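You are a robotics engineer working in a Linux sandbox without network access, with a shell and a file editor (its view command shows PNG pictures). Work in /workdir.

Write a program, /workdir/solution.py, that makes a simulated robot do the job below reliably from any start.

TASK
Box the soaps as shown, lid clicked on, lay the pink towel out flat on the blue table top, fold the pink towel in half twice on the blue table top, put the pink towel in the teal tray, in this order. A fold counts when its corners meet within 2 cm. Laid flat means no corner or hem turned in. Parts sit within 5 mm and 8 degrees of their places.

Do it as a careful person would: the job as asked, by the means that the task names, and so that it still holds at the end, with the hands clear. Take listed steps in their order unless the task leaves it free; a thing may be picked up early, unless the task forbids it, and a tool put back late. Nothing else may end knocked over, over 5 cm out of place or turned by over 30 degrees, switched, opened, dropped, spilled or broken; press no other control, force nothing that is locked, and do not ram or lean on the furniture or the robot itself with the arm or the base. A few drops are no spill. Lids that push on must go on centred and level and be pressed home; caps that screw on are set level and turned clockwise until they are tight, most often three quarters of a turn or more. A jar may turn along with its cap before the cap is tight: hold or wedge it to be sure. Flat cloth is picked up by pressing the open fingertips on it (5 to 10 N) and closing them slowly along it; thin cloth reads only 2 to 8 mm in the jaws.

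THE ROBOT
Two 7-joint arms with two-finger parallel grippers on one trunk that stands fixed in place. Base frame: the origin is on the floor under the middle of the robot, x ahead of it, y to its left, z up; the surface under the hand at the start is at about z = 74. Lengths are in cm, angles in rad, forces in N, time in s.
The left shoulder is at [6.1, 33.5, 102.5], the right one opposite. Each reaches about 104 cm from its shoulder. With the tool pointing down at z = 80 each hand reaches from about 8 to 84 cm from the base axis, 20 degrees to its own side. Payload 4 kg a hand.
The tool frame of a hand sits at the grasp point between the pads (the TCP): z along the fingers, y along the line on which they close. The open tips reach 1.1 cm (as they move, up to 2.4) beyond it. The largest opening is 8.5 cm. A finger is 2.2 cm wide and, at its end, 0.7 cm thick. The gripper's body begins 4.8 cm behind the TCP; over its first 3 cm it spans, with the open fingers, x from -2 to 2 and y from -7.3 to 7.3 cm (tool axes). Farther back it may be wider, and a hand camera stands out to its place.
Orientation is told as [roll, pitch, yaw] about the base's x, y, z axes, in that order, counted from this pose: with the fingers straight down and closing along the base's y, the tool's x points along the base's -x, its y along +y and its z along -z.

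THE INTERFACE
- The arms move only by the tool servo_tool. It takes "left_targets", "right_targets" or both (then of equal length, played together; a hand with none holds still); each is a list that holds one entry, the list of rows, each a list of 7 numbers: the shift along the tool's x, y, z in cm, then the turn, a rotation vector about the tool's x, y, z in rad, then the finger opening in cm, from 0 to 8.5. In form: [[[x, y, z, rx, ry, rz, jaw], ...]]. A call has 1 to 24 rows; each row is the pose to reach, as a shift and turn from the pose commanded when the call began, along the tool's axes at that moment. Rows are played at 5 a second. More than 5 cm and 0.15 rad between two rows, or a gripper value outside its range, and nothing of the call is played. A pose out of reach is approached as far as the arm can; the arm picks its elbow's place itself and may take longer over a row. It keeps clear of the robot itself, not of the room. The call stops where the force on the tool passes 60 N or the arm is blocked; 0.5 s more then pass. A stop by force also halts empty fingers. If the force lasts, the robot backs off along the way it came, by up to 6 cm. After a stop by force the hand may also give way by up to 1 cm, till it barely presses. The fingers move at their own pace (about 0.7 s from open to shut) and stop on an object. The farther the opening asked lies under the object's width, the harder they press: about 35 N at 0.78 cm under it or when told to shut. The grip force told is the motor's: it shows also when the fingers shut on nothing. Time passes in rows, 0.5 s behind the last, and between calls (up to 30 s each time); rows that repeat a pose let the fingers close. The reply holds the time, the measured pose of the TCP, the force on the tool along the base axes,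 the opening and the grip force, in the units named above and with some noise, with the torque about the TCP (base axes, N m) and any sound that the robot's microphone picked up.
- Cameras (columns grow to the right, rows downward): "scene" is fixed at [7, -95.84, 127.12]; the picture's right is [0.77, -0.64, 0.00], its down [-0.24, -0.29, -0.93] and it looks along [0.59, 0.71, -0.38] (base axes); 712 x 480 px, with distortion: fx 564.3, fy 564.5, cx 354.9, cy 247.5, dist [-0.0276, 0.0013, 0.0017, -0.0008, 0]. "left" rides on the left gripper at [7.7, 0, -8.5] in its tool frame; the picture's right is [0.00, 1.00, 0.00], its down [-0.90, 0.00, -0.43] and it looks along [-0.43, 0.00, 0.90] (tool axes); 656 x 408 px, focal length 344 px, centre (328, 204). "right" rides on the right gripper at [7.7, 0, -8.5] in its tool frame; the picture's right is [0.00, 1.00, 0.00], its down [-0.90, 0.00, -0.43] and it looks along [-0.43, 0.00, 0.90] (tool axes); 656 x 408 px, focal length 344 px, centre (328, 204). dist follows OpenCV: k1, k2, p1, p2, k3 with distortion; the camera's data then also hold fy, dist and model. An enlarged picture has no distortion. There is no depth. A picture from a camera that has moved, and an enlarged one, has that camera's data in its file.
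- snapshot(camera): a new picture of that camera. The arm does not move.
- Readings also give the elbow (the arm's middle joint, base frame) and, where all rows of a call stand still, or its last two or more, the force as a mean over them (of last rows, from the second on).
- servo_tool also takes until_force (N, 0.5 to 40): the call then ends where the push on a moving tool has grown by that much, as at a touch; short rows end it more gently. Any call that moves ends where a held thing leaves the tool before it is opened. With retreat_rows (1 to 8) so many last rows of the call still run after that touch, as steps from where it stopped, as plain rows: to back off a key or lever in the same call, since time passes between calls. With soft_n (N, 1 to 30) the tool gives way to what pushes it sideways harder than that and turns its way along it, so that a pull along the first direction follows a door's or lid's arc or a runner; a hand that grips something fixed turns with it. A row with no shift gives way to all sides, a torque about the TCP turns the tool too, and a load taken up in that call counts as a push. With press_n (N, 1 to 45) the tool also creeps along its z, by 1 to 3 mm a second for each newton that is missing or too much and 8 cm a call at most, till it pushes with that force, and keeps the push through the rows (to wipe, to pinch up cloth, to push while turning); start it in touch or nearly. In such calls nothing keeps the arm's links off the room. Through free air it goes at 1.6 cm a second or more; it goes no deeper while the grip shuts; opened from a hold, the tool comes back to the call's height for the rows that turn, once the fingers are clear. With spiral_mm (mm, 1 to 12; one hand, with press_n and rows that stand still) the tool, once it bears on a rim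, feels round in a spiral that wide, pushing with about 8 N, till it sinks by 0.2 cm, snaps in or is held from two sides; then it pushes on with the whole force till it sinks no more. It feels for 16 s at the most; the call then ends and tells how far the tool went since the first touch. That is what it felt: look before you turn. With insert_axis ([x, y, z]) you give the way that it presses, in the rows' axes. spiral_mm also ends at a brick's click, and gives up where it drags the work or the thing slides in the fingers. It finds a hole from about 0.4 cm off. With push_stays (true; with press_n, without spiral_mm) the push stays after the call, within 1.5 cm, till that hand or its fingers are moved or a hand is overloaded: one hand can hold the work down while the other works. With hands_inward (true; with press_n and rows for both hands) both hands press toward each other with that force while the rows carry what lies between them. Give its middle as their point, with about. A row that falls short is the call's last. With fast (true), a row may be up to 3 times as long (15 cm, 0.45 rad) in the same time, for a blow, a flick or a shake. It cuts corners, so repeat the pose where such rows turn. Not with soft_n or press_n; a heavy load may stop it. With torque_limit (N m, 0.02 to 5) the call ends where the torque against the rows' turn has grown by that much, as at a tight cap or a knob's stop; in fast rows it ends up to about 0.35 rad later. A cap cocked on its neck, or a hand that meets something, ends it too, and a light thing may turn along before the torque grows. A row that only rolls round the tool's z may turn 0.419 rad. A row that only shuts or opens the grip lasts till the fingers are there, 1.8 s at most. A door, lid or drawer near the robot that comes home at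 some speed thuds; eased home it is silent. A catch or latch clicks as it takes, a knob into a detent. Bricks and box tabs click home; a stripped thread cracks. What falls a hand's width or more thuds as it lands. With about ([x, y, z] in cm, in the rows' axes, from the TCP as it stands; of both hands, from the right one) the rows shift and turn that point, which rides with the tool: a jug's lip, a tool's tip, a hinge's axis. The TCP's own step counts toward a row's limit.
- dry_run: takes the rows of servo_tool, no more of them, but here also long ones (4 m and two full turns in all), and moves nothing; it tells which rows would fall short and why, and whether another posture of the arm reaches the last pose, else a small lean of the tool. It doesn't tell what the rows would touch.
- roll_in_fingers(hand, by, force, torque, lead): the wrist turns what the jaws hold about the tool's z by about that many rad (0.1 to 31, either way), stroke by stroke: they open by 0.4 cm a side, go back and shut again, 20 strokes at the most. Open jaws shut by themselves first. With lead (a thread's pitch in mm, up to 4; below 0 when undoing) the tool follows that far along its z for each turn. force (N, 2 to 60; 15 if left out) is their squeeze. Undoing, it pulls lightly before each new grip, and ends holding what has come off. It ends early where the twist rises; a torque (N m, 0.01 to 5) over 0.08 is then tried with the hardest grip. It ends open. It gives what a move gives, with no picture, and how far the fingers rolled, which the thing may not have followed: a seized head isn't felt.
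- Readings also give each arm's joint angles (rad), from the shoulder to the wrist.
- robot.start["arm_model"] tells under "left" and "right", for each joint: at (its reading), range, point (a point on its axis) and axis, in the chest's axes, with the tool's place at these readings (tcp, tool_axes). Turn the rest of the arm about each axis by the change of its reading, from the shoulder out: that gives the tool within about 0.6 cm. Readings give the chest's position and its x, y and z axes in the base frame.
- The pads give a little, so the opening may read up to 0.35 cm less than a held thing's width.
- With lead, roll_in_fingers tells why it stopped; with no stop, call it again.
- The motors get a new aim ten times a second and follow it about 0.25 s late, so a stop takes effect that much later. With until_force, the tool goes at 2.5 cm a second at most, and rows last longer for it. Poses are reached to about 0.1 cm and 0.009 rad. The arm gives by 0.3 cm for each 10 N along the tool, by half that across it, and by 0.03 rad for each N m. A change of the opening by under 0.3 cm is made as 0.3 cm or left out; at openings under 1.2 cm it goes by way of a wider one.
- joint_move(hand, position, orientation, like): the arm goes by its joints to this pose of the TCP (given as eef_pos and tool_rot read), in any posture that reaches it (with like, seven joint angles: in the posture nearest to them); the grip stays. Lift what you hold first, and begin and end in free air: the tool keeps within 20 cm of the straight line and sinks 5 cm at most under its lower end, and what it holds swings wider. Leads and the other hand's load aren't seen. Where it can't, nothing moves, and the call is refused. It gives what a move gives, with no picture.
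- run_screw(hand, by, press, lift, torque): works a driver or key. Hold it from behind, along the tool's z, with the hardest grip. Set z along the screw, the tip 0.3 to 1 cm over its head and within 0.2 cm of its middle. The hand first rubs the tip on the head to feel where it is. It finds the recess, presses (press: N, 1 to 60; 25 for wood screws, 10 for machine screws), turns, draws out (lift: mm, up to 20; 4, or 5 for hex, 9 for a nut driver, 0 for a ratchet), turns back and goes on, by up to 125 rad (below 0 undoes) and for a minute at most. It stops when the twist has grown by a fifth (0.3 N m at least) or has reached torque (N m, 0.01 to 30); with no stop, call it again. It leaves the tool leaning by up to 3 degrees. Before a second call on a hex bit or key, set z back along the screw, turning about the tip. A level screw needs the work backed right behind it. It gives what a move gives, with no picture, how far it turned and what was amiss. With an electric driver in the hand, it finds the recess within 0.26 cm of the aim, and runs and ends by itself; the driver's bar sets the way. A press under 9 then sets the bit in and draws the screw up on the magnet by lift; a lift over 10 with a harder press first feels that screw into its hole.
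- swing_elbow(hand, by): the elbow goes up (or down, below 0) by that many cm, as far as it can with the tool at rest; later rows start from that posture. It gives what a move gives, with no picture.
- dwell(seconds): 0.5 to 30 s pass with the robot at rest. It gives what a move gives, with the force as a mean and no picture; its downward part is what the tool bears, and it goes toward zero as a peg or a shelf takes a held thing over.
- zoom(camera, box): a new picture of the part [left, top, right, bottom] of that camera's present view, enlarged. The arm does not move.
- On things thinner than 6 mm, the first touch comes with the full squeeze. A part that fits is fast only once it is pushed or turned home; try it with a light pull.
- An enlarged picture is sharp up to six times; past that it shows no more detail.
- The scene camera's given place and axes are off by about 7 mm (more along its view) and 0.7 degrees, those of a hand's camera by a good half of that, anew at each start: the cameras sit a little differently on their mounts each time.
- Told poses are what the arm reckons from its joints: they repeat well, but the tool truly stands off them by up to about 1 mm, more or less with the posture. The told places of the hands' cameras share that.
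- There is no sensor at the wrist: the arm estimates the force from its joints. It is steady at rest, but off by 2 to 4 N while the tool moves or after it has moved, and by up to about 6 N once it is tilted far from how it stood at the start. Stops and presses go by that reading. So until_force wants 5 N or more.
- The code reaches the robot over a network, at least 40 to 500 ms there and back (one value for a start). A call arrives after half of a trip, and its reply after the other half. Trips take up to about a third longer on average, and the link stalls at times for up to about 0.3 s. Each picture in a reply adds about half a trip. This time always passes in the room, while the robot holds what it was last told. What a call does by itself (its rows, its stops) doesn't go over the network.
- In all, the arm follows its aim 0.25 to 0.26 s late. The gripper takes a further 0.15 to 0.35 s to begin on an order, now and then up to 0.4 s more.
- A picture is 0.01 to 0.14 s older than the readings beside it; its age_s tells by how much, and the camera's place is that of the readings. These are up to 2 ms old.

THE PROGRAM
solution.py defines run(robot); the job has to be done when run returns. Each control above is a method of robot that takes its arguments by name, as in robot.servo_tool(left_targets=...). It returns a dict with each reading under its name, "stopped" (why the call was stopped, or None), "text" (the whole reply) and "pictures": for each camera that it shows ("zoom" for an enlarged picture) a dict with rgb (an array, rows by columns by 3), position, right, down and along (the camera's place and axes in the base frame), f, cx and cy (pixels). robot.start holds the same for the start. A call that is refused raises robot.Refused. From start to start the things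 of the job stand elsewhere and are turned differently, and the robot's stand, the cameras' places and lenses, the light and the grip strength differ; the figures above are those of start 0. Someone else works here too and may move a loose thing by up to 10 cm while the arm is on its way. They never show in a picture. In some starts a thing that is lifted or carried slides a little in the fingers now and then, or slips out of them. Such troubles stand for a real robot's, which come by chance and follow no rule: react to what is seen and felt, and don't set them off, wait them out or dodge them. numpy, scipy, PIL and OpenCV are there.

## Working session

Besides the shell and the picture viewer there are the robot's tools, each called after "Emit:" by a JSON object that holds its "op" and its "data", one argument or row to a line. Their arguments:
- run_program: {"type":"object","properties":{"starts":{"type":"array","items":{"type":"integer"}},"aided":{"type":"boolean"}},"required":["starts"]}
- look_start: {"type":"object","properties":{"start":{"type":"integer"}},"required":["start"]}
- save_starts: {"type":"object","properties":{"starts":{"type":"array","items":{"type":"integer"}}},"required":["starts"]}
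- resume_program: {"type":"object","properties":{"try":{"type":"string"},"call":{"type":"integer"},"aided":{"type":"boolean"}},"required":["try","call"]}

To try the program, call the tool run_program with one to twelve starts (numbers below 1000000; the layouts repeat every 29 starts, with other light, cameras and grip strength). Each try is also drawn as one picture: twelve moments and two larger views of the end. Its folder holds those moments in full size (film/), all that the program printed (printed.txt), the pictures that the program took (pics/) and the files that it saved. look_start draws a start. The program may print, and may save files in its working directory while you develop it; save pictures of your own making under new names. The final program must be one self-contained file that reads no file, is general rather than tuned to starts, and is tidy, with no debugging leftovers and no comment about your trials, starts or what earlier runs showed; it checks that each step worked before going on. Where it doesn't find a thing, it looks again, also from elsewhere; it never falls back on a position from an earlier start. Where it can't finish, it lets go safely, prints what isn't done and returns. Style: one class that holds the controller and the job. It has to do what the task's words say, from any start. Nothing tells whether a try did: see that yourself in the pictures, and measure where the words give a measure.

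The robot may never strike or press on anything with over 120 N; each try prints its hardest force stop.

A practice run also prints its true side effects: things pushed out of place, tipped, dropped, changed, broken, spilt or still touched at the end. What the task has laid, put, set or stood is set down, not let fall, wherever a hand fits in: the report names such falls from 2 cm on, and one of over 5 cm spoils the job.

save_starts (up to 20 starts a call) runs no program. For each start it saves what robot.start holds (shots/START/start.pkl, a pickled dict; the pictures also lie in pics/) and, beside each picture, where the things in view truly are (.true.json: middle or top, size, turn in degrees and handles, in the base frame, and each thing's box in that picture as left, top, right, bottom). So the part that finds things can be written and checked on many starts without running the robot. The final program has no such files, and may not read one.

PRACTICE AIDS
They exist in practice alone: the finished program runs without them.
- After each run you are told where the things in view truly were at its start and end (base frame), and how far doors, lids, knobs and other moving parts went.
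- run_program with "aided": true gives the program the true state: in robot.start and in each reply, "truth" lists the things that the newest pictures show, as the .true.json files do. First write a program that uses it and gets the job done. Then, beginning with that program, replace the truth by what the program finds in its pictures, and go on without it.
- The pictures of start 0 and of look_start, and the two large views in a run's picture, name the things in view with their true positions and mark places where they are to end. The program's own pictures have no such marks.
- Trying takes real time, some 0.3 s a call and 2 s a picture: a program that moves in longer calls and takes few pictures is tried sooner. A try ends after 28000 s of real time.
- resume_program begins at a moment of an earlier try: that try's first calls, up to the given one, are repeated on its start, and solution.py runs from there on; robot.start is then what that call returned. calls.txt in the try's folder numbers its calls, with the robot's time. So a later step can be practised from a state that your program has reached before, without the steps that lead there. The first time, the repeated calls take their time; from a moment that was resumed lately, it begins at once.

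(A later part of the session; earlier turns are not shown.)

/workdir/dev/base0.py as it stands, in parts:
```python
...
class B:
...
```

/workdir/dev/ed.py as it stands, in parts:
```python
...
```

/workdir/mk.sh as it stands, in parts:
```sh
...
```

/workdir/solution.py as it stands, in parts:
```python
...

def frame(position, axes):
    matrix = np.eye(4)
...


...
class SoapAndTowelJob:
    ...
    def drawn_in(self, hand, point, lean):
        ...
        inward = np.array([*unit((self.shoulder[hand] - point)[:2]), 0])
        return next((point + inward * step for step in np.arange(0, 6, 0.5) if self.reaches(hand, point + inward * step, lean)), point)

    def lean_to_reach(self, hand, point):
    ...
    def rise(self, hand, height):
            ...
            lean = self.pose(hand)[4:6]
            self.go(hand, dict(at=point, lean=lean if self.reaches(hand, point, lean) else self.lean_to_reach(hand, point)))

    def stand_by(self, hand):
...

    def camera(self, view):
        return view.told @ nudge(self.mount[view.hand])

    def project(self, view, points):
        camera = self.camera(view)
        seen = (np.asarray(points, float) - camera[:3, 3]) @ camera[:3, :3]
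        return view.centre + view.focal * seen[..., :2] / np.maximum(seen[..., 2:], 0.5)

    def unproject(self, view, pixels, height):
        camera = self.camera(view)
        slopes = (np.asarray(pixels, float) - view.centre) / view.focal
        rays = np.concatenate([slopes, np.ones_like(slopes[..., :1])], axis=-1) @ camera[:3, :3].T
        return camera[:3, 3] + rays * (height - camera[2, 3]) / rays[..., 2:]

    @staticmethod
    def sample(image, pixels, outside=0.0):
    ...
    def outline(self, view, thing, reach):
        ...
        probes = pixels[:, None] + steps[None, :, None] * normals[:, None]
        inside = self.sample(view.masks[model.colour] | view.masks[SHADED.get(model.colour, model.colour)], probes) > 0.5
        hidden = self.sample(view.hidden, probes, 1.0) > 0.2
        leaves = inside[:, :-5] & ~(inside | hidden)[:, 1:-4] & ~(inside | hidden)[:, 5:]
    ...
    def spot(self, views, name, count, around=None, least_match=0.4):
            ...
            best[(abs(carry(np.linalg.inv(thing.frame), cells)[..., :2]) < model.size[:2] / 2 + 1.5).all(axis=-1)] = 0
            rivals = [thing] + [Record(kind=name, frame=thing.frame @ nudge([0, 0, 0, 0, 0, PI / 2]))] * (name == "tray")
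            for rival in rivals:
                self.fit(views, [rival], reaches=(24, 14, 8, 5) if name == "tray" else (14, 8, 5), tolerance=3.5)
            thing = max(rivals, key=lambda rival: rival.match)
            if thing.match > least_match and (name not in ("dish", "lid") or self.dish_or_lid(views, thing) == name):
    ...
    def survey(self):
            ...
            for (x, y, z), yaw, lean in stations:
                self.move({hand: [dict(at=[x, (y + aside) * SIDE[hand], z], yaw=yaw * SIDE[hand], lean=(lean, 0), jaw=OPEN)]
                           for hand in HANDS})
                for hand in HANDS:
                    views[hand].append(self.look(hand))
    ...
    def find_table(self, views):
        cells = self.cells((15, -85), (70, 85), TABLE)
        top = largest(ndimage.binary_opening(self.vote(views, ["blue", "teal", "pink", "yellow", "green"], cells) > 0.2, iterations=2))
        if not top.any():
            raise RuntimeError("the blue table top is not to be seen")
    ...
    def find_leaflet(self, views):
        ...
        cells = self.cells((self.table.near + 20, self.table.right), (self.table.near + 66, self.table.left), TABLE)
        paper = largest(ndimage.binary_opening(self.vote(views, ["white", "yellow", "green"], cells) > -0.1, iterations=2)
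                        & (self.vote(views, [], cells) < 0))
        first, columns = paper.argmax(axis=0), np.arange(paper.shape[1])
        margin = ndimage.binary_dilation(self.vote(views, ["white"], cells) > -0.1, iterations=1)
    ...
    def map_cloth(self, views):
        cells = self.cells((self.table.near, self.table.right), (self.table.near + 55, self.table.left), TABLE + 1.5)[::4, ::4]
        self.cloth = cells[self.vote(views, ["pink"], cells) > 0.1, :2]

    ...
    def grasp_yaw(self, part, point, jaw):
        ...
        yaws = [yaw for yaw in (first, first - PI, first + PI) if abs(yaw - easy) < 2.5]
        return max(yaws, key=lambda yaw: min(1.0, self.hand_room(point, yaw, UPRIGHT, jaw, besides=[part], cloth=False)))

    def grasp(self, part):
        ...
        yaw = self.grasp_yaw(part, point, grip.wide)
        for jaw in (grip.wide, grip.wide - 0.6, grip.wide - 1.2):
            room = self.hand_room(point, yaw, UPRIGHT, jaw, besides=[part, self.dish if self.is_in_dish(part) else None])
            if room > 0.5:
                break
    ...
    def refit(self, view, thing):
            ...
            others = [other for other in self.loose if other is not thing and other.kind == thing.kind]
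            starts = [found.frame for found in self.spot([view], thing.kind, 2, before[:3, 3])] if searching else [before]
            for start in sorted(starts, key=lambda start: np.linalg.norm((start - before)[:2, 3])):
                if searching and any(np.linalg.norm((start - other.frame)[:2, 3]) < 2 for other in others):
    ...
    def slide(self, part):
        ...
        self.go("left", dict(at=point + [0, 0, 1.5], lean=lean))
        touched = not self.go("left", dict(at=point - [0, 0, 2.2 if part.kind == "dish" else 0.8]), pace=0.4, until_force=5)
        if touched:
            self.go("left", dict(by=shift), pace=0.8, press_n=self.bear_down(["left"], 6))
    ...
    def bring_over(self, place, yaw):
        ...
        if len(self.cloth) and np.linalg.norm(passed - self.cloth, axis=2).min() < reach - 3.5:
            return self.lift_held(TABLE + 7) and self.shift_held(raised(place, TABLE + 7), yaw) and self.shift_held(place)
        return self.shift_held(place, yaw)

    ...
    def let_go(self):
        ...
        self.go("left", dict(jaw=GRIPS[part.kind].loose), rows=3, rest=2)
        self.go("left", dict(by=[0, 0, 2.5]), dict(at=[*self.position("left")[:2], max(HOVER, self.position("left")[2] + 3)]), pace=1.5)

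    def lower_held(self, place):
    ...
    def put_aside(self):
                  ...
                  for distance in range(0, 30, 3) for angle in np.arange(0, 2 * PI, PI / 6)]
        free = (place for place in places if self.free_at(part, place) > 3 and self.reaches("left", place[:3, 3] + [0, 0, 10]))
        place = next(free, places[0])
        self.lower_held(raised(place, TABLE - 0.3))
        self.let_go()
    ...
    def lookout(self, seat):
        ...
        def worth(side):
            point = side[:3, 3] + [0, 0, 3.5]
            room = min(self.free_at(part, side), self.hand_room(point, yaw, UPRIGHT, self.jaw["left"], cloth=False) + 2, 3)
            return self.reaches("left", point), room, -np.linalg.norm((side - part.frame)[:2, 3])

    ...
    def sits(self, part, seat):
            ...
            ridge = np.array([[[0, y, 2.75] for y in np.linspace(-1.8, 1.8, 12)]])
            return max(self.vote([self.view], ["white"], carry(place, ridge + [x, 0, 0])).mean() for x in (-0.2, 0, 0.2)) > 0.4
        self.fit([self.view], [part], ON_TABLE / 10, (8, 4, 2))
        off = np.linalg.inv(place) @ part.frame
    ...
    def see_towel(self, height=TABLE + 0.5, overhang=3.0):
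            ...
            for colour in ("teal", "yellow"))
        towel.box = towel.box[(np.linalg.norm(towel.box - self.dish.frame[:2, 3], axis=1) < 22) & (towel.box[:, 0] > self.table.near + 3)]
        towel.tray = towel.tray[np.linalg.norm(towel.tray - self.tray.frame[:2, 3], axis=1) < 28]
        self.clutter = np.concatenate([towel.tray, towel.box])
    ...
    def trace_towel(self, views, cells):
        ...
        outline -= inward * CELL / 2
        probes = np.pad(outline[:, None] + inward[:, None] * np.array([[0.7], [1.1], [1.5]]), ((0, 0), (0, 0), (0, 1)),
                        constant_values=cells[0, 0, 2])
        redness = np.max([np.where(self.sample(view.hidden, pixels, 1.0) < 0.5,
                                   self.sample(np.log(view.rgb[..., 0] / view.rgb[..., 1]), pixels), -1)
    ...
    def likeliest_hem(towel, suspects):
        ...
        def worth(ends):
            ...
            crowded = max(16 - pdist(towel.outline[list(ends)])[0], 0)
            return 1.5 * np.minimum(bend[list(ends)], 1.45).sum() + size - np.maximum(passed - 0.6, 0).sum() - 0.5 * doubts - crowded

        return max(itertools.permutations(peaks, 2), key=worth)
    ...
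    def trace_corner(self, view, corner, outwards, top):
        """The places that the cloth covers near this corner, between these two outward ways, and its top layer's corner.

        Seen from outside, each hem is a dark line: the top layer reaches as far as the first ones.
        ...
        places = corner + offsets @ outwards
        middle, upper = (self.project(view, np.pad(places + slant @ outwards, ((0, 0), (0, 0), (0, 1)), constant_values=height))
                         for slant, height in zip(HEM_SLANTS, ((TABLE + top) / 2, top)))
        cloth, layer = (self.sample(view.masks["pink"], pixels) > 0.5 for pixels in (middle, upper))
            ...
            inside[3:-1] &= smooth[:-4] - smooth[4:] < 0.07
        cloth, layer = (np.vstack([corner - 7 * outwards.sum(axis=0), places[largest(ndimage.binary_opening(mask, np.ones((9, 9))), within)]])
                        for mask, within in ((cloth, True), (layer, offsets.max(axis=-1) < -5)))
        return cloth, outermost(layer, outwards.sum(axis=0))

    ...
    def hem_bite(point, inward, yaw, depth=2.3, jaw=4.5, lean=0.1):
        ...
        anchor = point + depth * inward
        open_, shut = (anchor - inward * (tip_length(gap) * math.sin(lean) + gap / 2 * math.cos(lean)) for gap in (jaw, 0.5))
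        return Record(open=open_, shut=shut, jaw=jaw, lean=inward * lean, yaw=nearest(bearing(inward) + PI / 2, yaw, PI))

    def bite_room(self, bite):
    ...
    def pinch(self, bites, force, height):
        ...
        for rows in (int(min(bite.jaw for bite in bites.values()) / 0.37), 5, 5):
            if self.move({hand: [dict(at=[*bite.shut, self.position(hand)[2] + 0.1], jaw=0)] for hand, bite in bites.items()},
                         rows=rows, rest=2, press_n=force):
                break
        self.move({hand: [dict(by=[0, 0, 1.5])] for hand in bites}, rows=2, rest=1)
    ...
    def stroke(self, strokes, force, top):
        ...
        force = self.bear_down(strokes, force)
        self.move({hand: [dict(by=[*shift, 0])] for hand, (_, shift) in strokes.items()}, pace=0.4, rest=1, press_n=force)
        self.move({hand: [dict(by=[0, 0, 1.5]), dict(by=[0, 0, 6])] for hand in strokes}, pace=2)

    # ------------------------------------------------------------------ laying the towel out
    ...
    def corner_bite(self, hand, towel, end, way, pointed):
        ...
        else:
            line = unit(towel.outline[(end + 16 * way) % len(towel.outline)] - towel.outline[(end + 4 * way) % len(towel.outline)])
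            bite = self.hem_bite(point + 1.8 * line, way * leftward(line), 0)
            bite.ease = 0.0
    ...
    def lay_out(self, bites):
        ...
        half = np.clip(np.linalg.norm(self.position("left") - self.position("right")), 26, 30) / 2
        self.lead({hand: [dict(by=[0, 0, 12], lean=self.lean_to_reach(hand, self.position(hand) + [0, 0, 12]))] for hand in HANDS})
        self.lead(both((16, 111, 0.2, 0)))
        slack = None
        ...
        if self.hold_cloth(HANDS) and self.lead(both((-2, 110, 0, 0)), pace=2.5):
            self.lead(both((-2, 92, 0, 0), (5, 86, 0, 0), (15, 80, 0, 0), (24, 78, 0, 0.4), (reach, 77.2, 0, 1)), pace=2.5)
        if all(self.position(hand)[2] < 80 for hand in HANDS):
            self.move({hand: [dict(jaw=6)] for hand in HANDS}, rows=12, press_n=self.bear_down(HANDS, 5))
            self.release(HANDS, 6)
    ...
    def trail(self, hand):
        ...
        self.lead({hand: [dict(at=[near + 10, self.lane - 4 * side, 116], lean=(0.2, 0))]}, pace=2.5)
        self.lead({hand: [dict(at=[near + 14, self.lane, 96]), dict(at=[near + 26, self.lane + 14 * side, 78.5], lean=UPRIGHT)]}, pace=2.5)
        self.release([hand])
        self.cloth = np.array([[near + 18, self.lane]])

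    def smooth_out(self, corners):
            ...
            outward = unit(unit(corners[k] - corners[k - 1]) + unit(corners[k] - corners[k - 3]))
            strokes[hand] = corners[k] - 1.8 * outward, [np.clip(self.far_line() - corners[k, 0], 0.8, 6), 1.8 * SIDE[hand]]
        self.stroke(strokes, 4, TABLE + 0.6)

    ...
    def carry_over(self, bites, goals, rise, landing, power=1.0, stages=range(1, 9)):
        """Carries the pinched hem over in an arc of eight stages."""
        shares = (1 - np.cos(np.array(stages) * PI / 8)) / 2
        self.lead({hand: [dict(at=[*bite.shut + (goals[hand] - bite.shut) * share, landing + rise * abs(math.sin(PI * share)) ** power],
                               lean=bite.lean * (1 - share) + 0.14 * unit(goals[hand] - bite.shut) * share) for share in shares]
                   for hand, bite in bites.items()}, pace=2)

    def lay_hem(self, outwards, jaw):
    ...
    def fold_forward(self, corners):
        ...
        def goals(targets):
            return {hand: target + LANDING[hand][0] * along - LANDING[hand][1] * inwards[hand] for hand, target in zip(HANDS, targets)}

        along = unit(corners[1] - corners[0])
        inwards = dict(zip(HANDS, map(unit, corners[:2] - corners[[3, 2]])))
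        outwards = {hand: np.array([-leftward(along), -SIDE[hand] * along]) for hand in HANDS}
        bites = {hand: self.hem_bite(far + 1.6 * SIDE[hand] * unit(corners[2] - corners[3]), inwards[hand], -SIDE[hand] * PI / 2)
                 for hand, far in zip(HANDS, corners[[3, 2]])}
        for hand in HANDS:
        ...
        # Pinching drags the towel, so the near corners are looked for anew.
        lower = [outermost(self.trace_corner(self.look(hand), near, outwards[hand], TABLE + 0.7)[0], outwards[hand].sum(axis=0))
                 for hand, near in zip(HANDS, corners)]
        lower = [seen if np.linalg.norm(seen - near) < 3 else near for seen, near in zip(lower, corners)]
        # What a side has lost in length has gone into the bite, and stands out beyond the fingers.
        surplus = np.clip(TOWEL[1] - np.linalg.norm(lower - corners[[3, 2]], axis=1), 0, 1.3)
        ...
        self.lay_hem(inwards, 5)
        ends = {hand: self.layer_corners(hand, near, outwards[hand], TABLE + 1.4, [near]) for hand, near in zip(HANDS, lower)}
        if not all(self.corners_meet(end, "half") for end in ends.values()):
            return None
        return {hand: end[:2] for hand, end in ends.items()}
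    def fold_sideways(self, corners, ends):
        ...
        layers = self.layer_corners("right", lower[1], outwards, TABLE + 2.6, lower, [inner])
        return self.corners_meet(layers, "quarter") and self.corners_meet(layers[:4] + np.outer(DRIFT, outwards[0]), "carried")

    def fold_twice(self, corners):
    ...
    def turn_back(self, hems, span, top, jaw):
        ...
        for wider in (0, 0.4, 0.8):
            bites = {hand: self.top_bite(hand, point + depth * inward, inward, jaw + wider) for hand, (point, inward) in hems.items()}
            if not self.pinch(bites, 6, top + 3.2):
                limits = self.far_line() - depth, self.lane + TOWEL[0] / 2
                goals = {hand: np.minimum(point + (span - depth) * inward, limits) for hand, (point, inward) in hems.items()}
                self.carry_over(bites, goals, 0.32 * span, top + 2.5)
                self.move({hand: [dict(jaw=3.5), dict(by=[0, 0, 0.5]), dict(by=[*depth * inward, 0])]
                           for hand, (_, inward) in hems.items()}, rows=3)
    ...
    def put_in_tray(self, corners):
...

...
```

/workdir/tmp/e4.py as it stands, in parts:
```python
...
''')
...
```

```bash
cd /workdir && cat > tmp/e.py <<'E'
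import sys; sys.path.insert(0,'/workdir/dev')
from ed import sub
sub('d_','''    def unproject(self, view, pixels, height):
        camera = self.camera(view)
        slopes = (np.asarray(pixels, float) - view.centre) / view.focal
        rays = np.concatenate([slopes, np.ones_like(slopes[..., :1])], axis=-1) @ camera[:3, :3].T
        return camera[:3, 3] + rays * (height - camera[2, 3]) / rays[..., 2:]

''','')
sub('d_','''    def camera(self, view):
        return view.told @ nudge(self.mount[view.hand])

    def project(self, view, points):
        camera = self.camera(view)
''','''    def project(self, view, points):
        camera = view.told @ nudge(self.mount[view.hand])
''')
sub('b1','''def frame(position, axes):''','''def at_height(places, height):
    return np.concatenate([places, np.full_like(places[..., :1], height)], axis=-1)


def frame(position, axes):''')
sub('c_','''        return next((point + inward * step for step in np.arange(0, 6, 0.5) if self.reaches(hand, point + inward * step, lean)), point)
''','''        places = point + np.outer(np.arange(0, 6, 0.5), inward)
        return next((place for place in places if self.reaches(hand, place, lean)), point)
''')
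sub('c_','''            self.go(hand, dict(at=point, lean=lean if self.reaches(hand, point, lean) else self.lean_to_reach(hand, point)))
''','''            if not self.reaches(hand, point, lean):
                lean = self.lean_to_reach(hand, point)
            self.go(hand, dict(at=point, lean=lean))
''')
sub('d_','''        inside = self.sample(view.masks[model.colour] | view.masks[SHADED.get(model.colour, model.colour)], probes) > 0.5
''','''        mask = view.masks[model.colour] | view.masks[SHADED.get(model.colour, model.colour)]
        inside = self.sample(mask, probes) > 0.5
''')
sub('d_','''            rivals = [thing] + [Record(kind=name, frame=thing.frame @ nudge([0, 0, 0, 0, 0, PI / 2]))] * (name == "tray")
''','''            rivals = [thing]
            if name == "tray":
                rivals.append(Record(kind=name, frame=thing.frame @ nudge([0, 0, 0, 0, 0, PI / 2])))
''')
sub('e_','''                self.move({hand: [dict(at=[x, (y + aside) * SIDE[hand], z], yaw=yaw * SIDE[hand], lean=(lean, 0), jaw=OPEN)]
                           for hand in HANDS})
''','''                self.move({hand: [dict(at=[x, (y + aside) * side, z], yaw=yaw * side, lean=(lean, 0), jaw=OPEN)]
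                           for hand, side in SIDE.items()})
''')
sub('e_','''        top = largest(ndimage.binary_opening(self.vote(views, ["blue", "teal", "pink", "yellow", "green"], cells) > 0.2, iterations=2))
''','''        top = largest(ndimage.binary_opening(self.vote(views, HUES, cells) > 0.2, iterations=2))
''')
sub('e_','''        paper = largest(ndimage.binary_opening(self.vote(views, ["white", "yellow", "green"], cells) > -0.1, iterations=2)
                        & (self.vote(views, [], cells) < 0))
''','''        printed = ndimage.binary_opening(self.vote(views, ["white", "yellow", "green"], cells) > -0.1, iterations=2)
        paper = largest(printed & (self.vote(views, [], cells) < 0))
''')
sub('e_','''        cells = self.cells((self.table.near, self.table.right), (self.table.near + 55, self.table.left), TABLE + 1.5)[::4, ::4]
''','''        near = self.table.near
        cells = self.cells((near, self.table.right), (near + 55, self.table.left), TABLE + 1.5)[::4, ::4]
''')
sub('f_','''        return max(yaws, key=lambda yaw: min(1.0, self.hand_room(point, yaw, UPRIGHT, jaw, besides=[part], cloth=False)))
''','''        rooms = [self.hand_room(point, yaw, UPRIGHT, jaw, besides=[part], cloth=False) for yaw in yaws]
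        return yaws[np.minimum(rooms, 1.0).argmax()]
''')
sub('f_','''        for jaw in (grip.wide, grip.wide - 0.6, grip.wide - 1.2):
            room = self.hand_room(point, yaw, UPRIGHT, jaw, besides=[part, self.dish if self.is_in_dish(part) else None])
''','''        besides = [part, self.dish] if self.is_in_dish(part) else [part]
        for jaw in (grip.wide, grip.wide - 0.6, grip.wide - 1.2):
            room = self.hand_room(point, yaw, UPRIGHT, jaw, besides=besides)
''')
sub('f_','''            starts = [found.frame for found in self.spot([view], thing.kind, 2, before[:3, 3])] if searching else [before]
''','''            starts = [before]
            if searching:
                starts = [found.frame for found in self.spot([view], thing.kind, 2, before[:3, 3])]
''')
sub('f_','''        touched = not self.go("left", dict(at=point - [0, 0, 2.2 if part.kind == "dish" else 0.8]), pace=0.4, until_force=5)
''','''        lowest = point - [0, 0, 2.2 if part.kind == "dish" else 0.8]
        touched = not self.go("left", dict(at=lowest), pace=0.4, until_force=5)
''')
sub('f_','''            return self.lift_held(TABLE + 7) and self.shift_held(raised(place, TABLE + 7), yaw) and self.shift_held(place)
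''','''            high = TABLE + 7
            return self.lift_held(high) and self.shift_held(raised(place, high), yaw) and self.shift_held(place)
''')
sub('f_','''        self.go("left", dict(by=[0, 0, 2.5]), dict(at=[*self.position("left")[:2], max(HOVER, self.position("left")[2] + 3)]), pace=1.5)
''','''        x, y, z = self.position("left")
        self.go("left", dict(by=[0, 0, 2.5]), dict(at=[x, y, max(HOVER, z + 3)]), pace=1.5)
''')
sub('f_','''        free = (place for place in places if self.free_at(part, place) > 3 and self.reaches("left", place[:3, 3] + [0, 0, 10]))
''','''        free = (place for place in places
                if self.free_at(part, place) > 3 and self.reaches("left", place[:3, 3] + [0, 0, 10]))
''')
sub('f_','''            room = min(self.free_at(part, side), self.hand_room(point, yaw, UPRIGHT, self.jaw["left"], cloth=False) + 2, 3)
''','''            for_hand = self.hand_room(point, yaw, UPRIGHT, self.jaw["left"], cloth=False)
            room = min(self.free_at(part, side), for_hand + 2, 3)
''')
sub('f_','''            return max(self.vote([self.view], ["white"], carry(place, ridge + [x, 0, 0])).mean() for x in (-0.2, 0, 0.2)) > 0.4
''','''            return any(self.vote([self.view], ["white"], carry(place, ridge + [x, 0, 0])).mean() > 0.4
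                       for x in (-0.2, 0, 0.2))
''')
sub('g_','''        towel.box = towel.box[(np.linalg.norm(towel.box - self.dish.frame[:2, 3], axis=1) < 22) & (towel.box[:, 0] > self.table.near + 3)]
''','''        towel.box = towel.box[towel.box[:, 0] > self.table.near + 3]
        towel.box = towel.box[np.linalg.norm(towel.box - self.dish.frame[:2, 3], axis=1) < 22]
''')
sub('g_','''            return 1.5 * np.minimum(bend[list(ends)], 1.45).sum() + size - np.maximum(passed - 0.6, 0).sum() - 0.5 * doubts - crowded
''','''            sharp = np.minimum(bend[list(ends)], 1.45).sum()
            return 1.5 * sharp + size - np.maximum(passed - 0.6, 0).sum() - 0.5 * doubts - crowded
''')
sub('g_','''        """The places that the cloth covers near this corner, between these two outward ways, and its top layer's corner.
''','''        """The places that the cloth covers near a corner with these two outward ways, and its top layer's corner.
''')
sub('g_','''        middle, upper = (self.project(view, np.pad(places + slant @ outwards, ((0, 0), (0, 0), (0, 1)), constant_values=height))
''','''        middle, upper = (self.project(view, at_height(places + slant @ outwards, height))
''')
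sub('g_','''        probes = np.pad(outline[:, None] + inward[:, None] * np.array([[0.7], [1.1], [1.5]]), ((0, 0), (0, 0), (0, 1)),
                        constant_values=cells[0, 0, 2])
''','''        probes = at_height(outline[:, None] + inward[:, None] * np.array([[0.7], [1.1], [1.5]]), cells[0, 0, 2])
''')
sub('g_','''        cloth, layer = (np.vstack([corner - 7 * outwards.sum(axis=0), places[largest(ndimage.binary_opening(mask, np.ones((9, 9))), within)]])
                        for mask, within in ((cloth, True), (layer, offsets.max(axis=-1) < -5)))
''','''        cloth, layer = (np.vstack([places[0, 0], places[largest(ndimage.binary_opening(mask, np.ones((9, 9))), within)]])
                        for mask, within in ((cloth, True), (layer, offsets.max(axis=-1) < -5)))
'''.replace('''np.vstack([places[0, 0], places[largest(ndimage.binary_opening(mask, np.ones((9, 9))), within)]])
                        for mask, within in ((cloth, True), (layer, offsets.max(axis=-1) < -5)))
''','''ndimage.binary_opening(mask, np.ones((9, 9))) for mask in (cloth, layer))
        cloth, layer = (np.vstack([places[0, 0], places[mask]])
                        for mask in (largest(cloth), largest(layer, offsets.max(axis=-1) < -5)))
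'''))
sub('h_','''        open_, shut = (anchor - inward * (tip_length(gap) * math.sin(lean) + gap / 2 * math.cos(lean)) for gap in (jaw, 0.5))
        return Record(open=open_, shut=shut, jaw=jaw, lean=inward * lean, yaw=nearest(bearing(inward) + PI / 2, yaw, PI))
''','''        wide, shut = (anchor - inward * (tip_length(gap) * math.sin(lean) + gap / 2 * math.cos(lean))
                      for gap in (jaw, 0.5))
        return Record(open=wide, shut=shut, jaw=jaw, lean=inward * lean, yaw=nearest(bearing(inward) + PI / 2, yaw, PI))
''')
sub('h_','''            if self.move({hand: [dict(at=[*bite.shut, self.position(hand)[2] + 0.1], jaw=0)] for hand, bite in bites.items()},
                         rows=rows, rest=2, press_n=force):
''','''            ways = {hand: [dict(at=[*bite.shut, self.position(hand)[2] + 0.1], jaw=0)] for hand, bite in bites.items()}
            if self.move(ways, rows=rows, rest=2, press_n=force):
''')
sub('h_','''        self.move({hand: [dict(by=[*shift, 0])] for hand, (_, shift) in strokes.items()}, pace=0.4, rest=1, press_n=force)
''','''        self.move({hand: [dict(by=[*shift, 0])] for hand, (_, shift) in strokes.items()},
                  pace=0.4, rest=1, press_n=force)
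''')
sub('h_','''            line = unit(towel.outline[(end + 16 * way) % len(towel.outline)] - towel.outline[(end + 4 * way) % len(towel.outline)])
''','''            hem = np.roll(towel.outline, -end, axis=0)
            line = unit(hem[16 * way] - hem[4 * way])
''')
sub('h_','''        self.lead({hand: [dict(by=[0, 0, 12], lean=self.lean_to_reach(hand, self.position(hand) + [0, 0, 12]))] for hand in HANDS})
''','''        above = {hand: self.position(hand) + [0, 0, 12] for hand in HANDS}
        self.lead({hand: [dict(at=point, lean=self.lean_to_reach(hand, point))] for hand, point in above.items()})
''')
sub('h_','''            self.lead(both((-2, 92, 0, 0), (5, 86, 0, 0), (15, 80, 0, 0), (24, 78, 0, 0.4), (reach, 77.2, 0, 1)), pace=2.5)
''','''            self.lead(both((-2, 92, 0, 0), (5, 86, 0, 0), (15, 80, 0, 0), (24, 78, 0, 0.4), (reach, 77.2, 0, 1)),
                      pace=2.5)
''')
sub('h_','''        self.lead({hand: [dict(at=[near + 14, self.lane, 96]), dict(at=[near + 26, self.lane + 14 * side, 78.5], lean=UPRIGHT)]}, pace=2.5)
''','''        self.lead({hand: [dict(at=[near + 14, self.lane, 96]),
                          dict(at=[near + 26, self.lane + 14 * side, 78.5], lean=UPRIGHT)]}, pace=2.5)
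''')
sub('h_','''            strokes[hand] = corners[k] - 1.8 * outward, [np.clip(self.far_line() - corners[k, 0], 0.8, 6), 1.8 * SIDE[hand]]
''','''            ahead = np.clip(self.far_line() - corners[k, 0], 0.8, 6)
            strokes[hand] = corners[k] - 1.8 * outward, [ahead, 1.8 * SIDE[hand]]
''')
sub('i_','''        shares = (1 - np.cos(np.array(stages) * PI / 8)) / 2
        self.lead({hand: [dict(at=[*bite.shut + (goals[hand] - bite.shut) * share, landing + rise * abs(math.sin(PI * share)) ** power],
                               lean=bite.lean * (1 - share) + 0.14 * unit(goals[hand] - bite.shut) * share) for share in shares]
                   for hand, bite in bites.items()}, pace=2)
''','''        def waypoint(bite, way, stage):
            share = (1 - math.cos(stage * PI / 8)) / 2
            return dict(at=[*bite.shut + way * share, landing + rise * abs(math.sin(PI * share)) ** power],
                        lean=bite.lean * (1 - share) + 0.14 * unit(way) * share)

        self.lead({hand: [waypoint(bite, goals[hand] - bite.shut, stage) for stage in stages]
                   for hand, bite in bites.items()}, pace=2)
''')
sub('i_','''            return {hand: target + LANDING[hand][0] * along - LANDING[hand][1] * inwards[hand] for hand, target in zip(HANDS, targets)}
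''','''            return {hand: target + LANDING[hand][0] * along - LANDING[hand][1] * inwards[hand]
                    for hand, target in zip(HANDS, targets)}
''')
sub('i_','''        bites = {hand: self.hem_bite(far + 1.6 * SIDE[hand] * unit(corners[2] - corners[3]), inwards[hand], -SIDE[hand] * PI / 2)
''','''        inset = 1.6 * unit(corners[2] - corners[3])
        bites = {hand: self.hem_bite(far + SIDE[hand] * inset, inwards[hand], -SIDE[hand] * PI / 2)
''')
sub('i_','''        lower = [outermost(self.trace_corner(self.look(hand), near, outwards[hand], TABLE + 0.7)[0], outwards[hand].sum(axis=0))
                 for hand, near in zip(HANDS, corners)]
        lower = [seen if np.linalg.norm(seen - near) < 3 else near for seen, near in zip(lower, corners)]
''','''        lower = []
        for hand, near in zip(HANDS, corners):
            cloth, _ = self.trace_corner(self.look(hand), near, outwards[hand], TABLE + 0.7)
            seen = outermost(cloth, outwards[hand].sum(axis=0))
            lower.append(seen if np.linalg.norm(seen - near) < 3 else near)
''')
sub('i_','''        ends = {hand: self.layer_corners(hand, near, outwards[hand], TABLE + 1.4, [near]) for hand, near in zip(HANDS, lower)}
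''','''        ends = {hand: self.layer_corners(hand, near, outwards[hand], TABLE + 1.4, [near])
                for hand, near in zip(HANDS, lower)}
''')
sub('i_','''        return self.corners_meet(layers, "quarter") and self.corners_meet(layers[:4] + np.outer(DRIFT, outwards[0]), "carried")
''','''        carried = layers[:4] + np.outer(DRIFT, outwards[0])
        return self.corners_meet(layers, "quarter") and self.corners_meet(carried, "carried")
''')
sub('i_','''            bites = {hand: self.top_bite(hand, point + depth * inward, inward, jaw + wider) for hand, (point, inward) in hems.items()}
''','''            bites = {hand: self.top_bite(hand, point + depth * inward, inward, jaw + wider)
                     for hand, (point, inward) in hems.items()}
''')
sub('i_','''                goals = {hand: np.minimum(point + (span - depth) * inward, limits) for hand, (point, inward) in hems.items()}
''','''                goals = {hand: np.minimum(point + (span - depth) * inward, limits)
                         for hand, (point, inward) in hems.items()}
''')
sub('j_','''        """Under the open fingertips, turns the end that faces this way toward the robot and slides the towel to the goal."""
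''','''        """With the open fingertips, turns the end that faces so toward the robot and slides the towel to the goal."""
''')
sub('j_','''            if self.refit(self.without_towel(self.look("right")), self.tray) and np.linalg.norm((self.tray.frame - before)[:2, 3]) < 2:
''','''            found = self.refit(self.without_towel(self.look("right")), self.tray)
            if found and np.linalg.norm((self.tray.frame - before)[:2, 3]) < 2:
''')
sub('j_','''        self.go("right", *[pose(end, aside, 1.8, math.asin(1.4 / (jaw + 0.7)), jaw) for jaw in np.arange(2, 6.1, 0.5)], rows=2, rest=2)
''','''        opening = [pose(end, aside, 1.8, math.asin(1.4 / (jaw + 0.7)), jaw) for jaw in np.arange(2, 6.1, 0.5)]
        self.go("right", *opening, rows=2, rest=2)
''')
sub('j_','''        corners = self.bring_to_edge(corners, length := np.linalg.norm(corners[1] - corners[0]))
''','''        length = np.linalg.norm(corners[1] - corners[0])
        corners = self.bring_to_edge(corners, length)
''')
E
python3 tmp/e.py; ./mk.sh && python3 dev/lint.py x; awk 'length>120' solution.py; grep -n "self.camera" solution.py; sed -n '/def trace_corner/,/def layer_corners/p' solution.py; ./mk.sh dev/full.py
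```

```text
1737 solution.py
unused work
        return next((point + inward * step for step in np.arange(0, 6, 0.5) if self.reaches(hand, point + inward * step, lean)), point)
            self.go(hand, dict(at=point, lean=lean if self.reaches(hand, point, lean) else self.lean_to_reach(hand, point)))
        inside = self.sample(view.masks[model.colour] | view.masks[SHADED.get(model.colour, model.colour)], probes) > 0.5
            rivals = [thing] + [Record(kind=name, frame=thing.frame @ nudge([0, 0, 0, 0, 0, PI / 2]))] * (name == "tray")
                self.move({hand: [dict(at=[x, (y + aside) * SIDE[hand], z], yaw=yaw * SIDE[hand], lean=(lean, 0), jaw=OPEN)]
        top = largest(ndimage.binary_opening(self.vote(views, ["blue", "teal", "pink", "yellow", "green"], cells) > 0.2, iterations=2))
        paper = largest(ndimage.binary_opening(self.vote(views, ["white", "yellow", "green"], cells) > -0.1, iterations=2)
        cells = self.cells((self.table.near, self.table.right), (self.table.near + 55, self.table.left), TABLE + 1.5)[::4, ::4]
        return max(yaws, key=lambda yaw: min(1.0, self.hand_room(point, yaw, UPRIGHT, jaw, besides=[part], cloth=False)))
            room = self.hand_room(point, yaw, UPRIGHT, jaw, besides=[part, self.dish if self.is_in_dish(part) else None])
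            starts = [found.frame for found in self.spot([view], thing.kind, 2, before[:3, 3])] if searching else [before]
        touched = not self.go("left", dict(at=point - [0, 0, 2.2 if part.kind == "dish" else 0.8]), pace=0.4, until_force=5)
            return self.lift_held(TABLE + 7) and self.shift_held(raised(place, TABLE + 7), yaw) and self.shift_held(place)
        self.go("left", dict(by=[0, 0, 2.5]), dict(at=[*self.position("left")[:2], max(HOVER, self.position("left")[2] + 3)]), pace=1.5)
        free = (place for place in places if self.free_at(part, place) > 3 and self.reaches("left", place[:3, 3] + [0, 0, 10]))
            room = min(self.free_at(part, side), self.hand_room(point, yaw, UPRIGHT, self.jaw["left"], cloth=False) + 2, 3)
            return max(self.vote([self.view], ["white"], carry(place, ridge + [x, 0, 0])).mean() for x in (-0.2, 0, 0.2)) > 0.4
        towel.box = towel.box[(np.linalg.norm(towel.box - self.dish.frame[:2, 3], axis=1) < 22) & (towel.box[:, 0] > self.table.near + 3)]
            return 1.5 * np.minimum(bend[list(ends)], 1.45).sum() + size - np.maximum(passed - 0.6, 0).sum() - 0.5 * doubts - crowded
        """The places that the cloth covers near this corner, between these two outward ways, and its top layer's corner.
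        middle, upper = (self.project(view, np.pad(places + slant @ outwards, ((0, 0), (0, 0), (0, 1)), constant_values=height))
        cloth, layer = (np.vstack([corner - 7 * outwards.sum(axis=0), places[largest(ndimage.binary_opening(mask, np.ones((9, 9))), within)]])
        open_, shut = (anchor - inward * (tip_length(gap) * math.sin(lean) + gap / 2 * math.cos(lean)) for gap in (jaw, 0.5))
        return Record(open=open_, shut=shut, jaw=jaw, lean=inward * lean, yaw=nearest(bearing(inward) + PI / 2, yaw, PI))
            if self.move({hand: [dict(at=[*bite.shut, self.position(hand)[2] + 0.1], jaw=0)] for hand, bite in bites.items()},
        self.move({hand: [dict(by=[*shift, 0])] for hand, (_, shift) in strokes.items()}, pace=0.4, rest=1, press_n=force)
            line = unit(towel.outline[(end + 16 * way) % len(towel.outline)] - towel.outline[(end + 4 * way) % len(towel.outline)])
        self.lead({hand: [dict(by=[0, 0, 12], lean=self.lean_to_reach(hand, self.position(hand) + [0, 0, 12]))] for hand in HANDS})
            self.lead(both((-2, 92, 0, 0), (5, 86, 0, 0), (15, 80, 0, 0), (24, 78, 0, 0.4), (reach, 77.2, 0, 1)), pace=2.5)
        self.lead({hand: [dict(at=[near + 14, self.lane, 96]), dict(at=[near + 26, self.lane + 14 * side, 78.5], lean=UPRIGHT)]}, pace=2.5)
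            strokes[hand] = corners[k] - 1.8 * outward, [np.clip(self.far_line() - corners[k, 0], 0.8, 6), 1.8 * SIDE[hand]]
        self.lead({hand: [dict(at=[*bite.shut + (goals[hand] - bite.shut) * share, landing + rise * abs(math.sin(PI * share)) ** power],
                               lean=bite.lean * (1 - share) + 0.14 * unit(goals[hand] - bite.shut) * share) for share in shares]
            return {hand: target + LANDING[hand][0] * along - LANDING[hand][1] * inwards[hand] for hand, target in zip(HANDS, targets)}
        bites = {hand: self.hem_bite(far + 1.6 * SIDE[hand] * unit(corners[2] - corners[3]), inwards[hand], -SIDE[hand] * PI / 2)
        lower = [outermost(self.trace_corner(self.look(hand), near, outwards[hand], TABLE + 0.7)[0], outwards[hand].sum(axis=0))
        ends = {hand: self.layer_corners(hand, near, outwards[hand], TABLE + 1.4, [near]) for hand, near in zip(HANDS, lower)}
        return self.corners_meet(layers, "quarter") and self.corners_meet(layers[:4] + np.outer(DRIFT, outwards[0]), "carried")
            bites = {hand: self.top_bite(hand, point + depth * inward, inward, jaw + wider) for hand, (point, inward) in hems.items()}
                goals = {hand: np.minimum(point + (span - depth) * inward, limits) for hand, (point, inward) in hems.items()}
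        """Under the open fingertips, turns the end that faces this way toward the robot and slides the towel to the goal."""
            if self.refit(self.without_towel(self.look("right")), self.tray) and np.linalg.norm((self.tray.frame - before)[:2, 3]) < 2:
        self.go("right", *[pose(end, aside, 1.8, math.asin(1.4 / (jaw + 0.7)), jaw) for jaw in np.arange(2, 6.1, 0.5)], rows=2, rest=2)
    def trace_corner(self, view, corner, outwards, top):
        """The places that the cloth covers near this corner, between these two outward ways, and its top layer's corner.

        Seen from outside, each hem is a dark line: the top layer reaches as far as the first ones.
        """
        offsets = np.mgrid[-7:4:0.05, -7:4:0.05].transpose(1, 2, 0)
        places = corner + offsets @ outwards
        middle, upper = (self.project(view, np.pad(places + slant @ outwards, ((0, 0), (0, 0), (0, 1)), constant_values=height))
                         for slant, height in zip(HEM_SLANTS, ((TABLE + top) / 2, top)))
        cloth, layer = (self.sample(view.masks["pink"], pixels) > 0.5 for pixels in (middle, upper))
        light = np.log(self.sample(view.rgb[..., 0], upper, 1.0))
        for image, inside in ((light, layer), (light.T, layer.T)):
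            smooth = ndimage.gaussian_filter(image, (0.8, 3))
            inside[3:-1] &= smooth[:-4] - smooth[4:] < 0.07
        cloth, layer = (np.vstack([corner - 7 * outwards.sum(axis=0), places[largest(ndimage.binary_opening(mask, np.ones((9, 9))), within)]])
                        for mask, within in ((cloth, True), (layer, offsets.max(axis=-1) < -5)))
        return cloth, outermost(layer, outwards.sum(axis=0))

    def layer_corners(self, hand, corner, outwards, top, covered=(), tucked=()):
1835 solution.py
Traceback (most recent call last):
  File "/workdir/tmp/e.py", line 18, in <module>
    sub('b1','''def frame(position, axes):''','''def at_height(places, height):
    ~~~^^^^^^^^^^^^^^^^^^^^^^^^^^^^^^^^^^^^^^^^^^^^^^^^^^^^^^^^^^^^^^^^^^^^^^^^
        return np.concatenate([places, np.full_like(places[..., :1], height)], axis=-1)
        ^^^^^^^^^^^^^^^^^^^^^^^^^^^^^^^^^^^^^^^^^^^^^^^^^^^^^^^^^^^^^^^^^^^^^^^^^^^^^^^
    
    
    
    
    def frame(position, axes):''')
    ^^^^^^^^^^^^^^^^^^^^^^^^^^^^^^
  File "/workdir/dev/ed.py", line 3, in sub
    s=open(p).read(); assert s.count(a)==1,(p,s.count(a),a); open(p,'w').write(s.replace(a,b))
                             ^^^^^^^^^^^^^
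AssertionError: ('/workdir/src/b1_geom.py', 0, 'def frame(position, axes):')
```

```bash
cd /workdir && python3 - <<'E'
s=open('tmp/e.py').read()
i=s.index("sub('d_'"); k=s.index("sub('b1'")
s=s[:i]+s[k:].replace("sub('b1'","sub('b2'",1)
open('tmp/e.py','w').write(s)
E
python3 tmp/e.py; ./mk.sh && python3 dev/lint.py x; awk 'length>120' solution.py; sed -n '/def trace_corner/,/def layer_corners/p' solution.py; ./mk.sh dev/full.py
```

```text
1781 solution.py
unused work
    def trace_corner(self, view, corner, outwards, top):
        """The places that the cloth covers near a corner with these two outward ways, and its top layer's corner.

        Seen from outside, each hem is a dark line: the top layer reaches as far as the first ones.
        """
        offsets = np.mgrid[-7:4:0.05, -7:4:0.05].transpose(1, 2, 0)
        places = corner + offsets @ outwards
        middle, upper = (self.project(view, at_height(places + slant @ outwards, height))
                         for slant, height in zip(HEM_SLANTS, ((TABLE + top) / 2, top)))
        cloth, layer = (self.sample(view.masks["pink"], pixels) > 0.5 for pixels in (middle, upper))
        light = np.log(self.sample(view.rgb[..., 0], upper, 1.0))
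        for image, inside in ((light, layer), (light.T, layer.T)):
            smooth = ndimage.gaussian_filter(image, (0.8, 3))
            inside[3:-1] &= smooth[:-4] - smooth[4:] < 0.07
        cloth, layer = (ndimage.binary_opening(mask, np.ones((9, 9))) for mask in (cloth, layer))
        cloth, layer = (np.vstack([places[0, 0], places[mask]])
                        for mask in (largest(cloth), largest(layer, offsets.max(axis=-1) < -5)))
        return cloth, outermost(layer, outwards.sum(axis=0))

    def layer_corners(self, hand, corner, outwards, top, covered=(), tucked=()):
1879 solution.py
```

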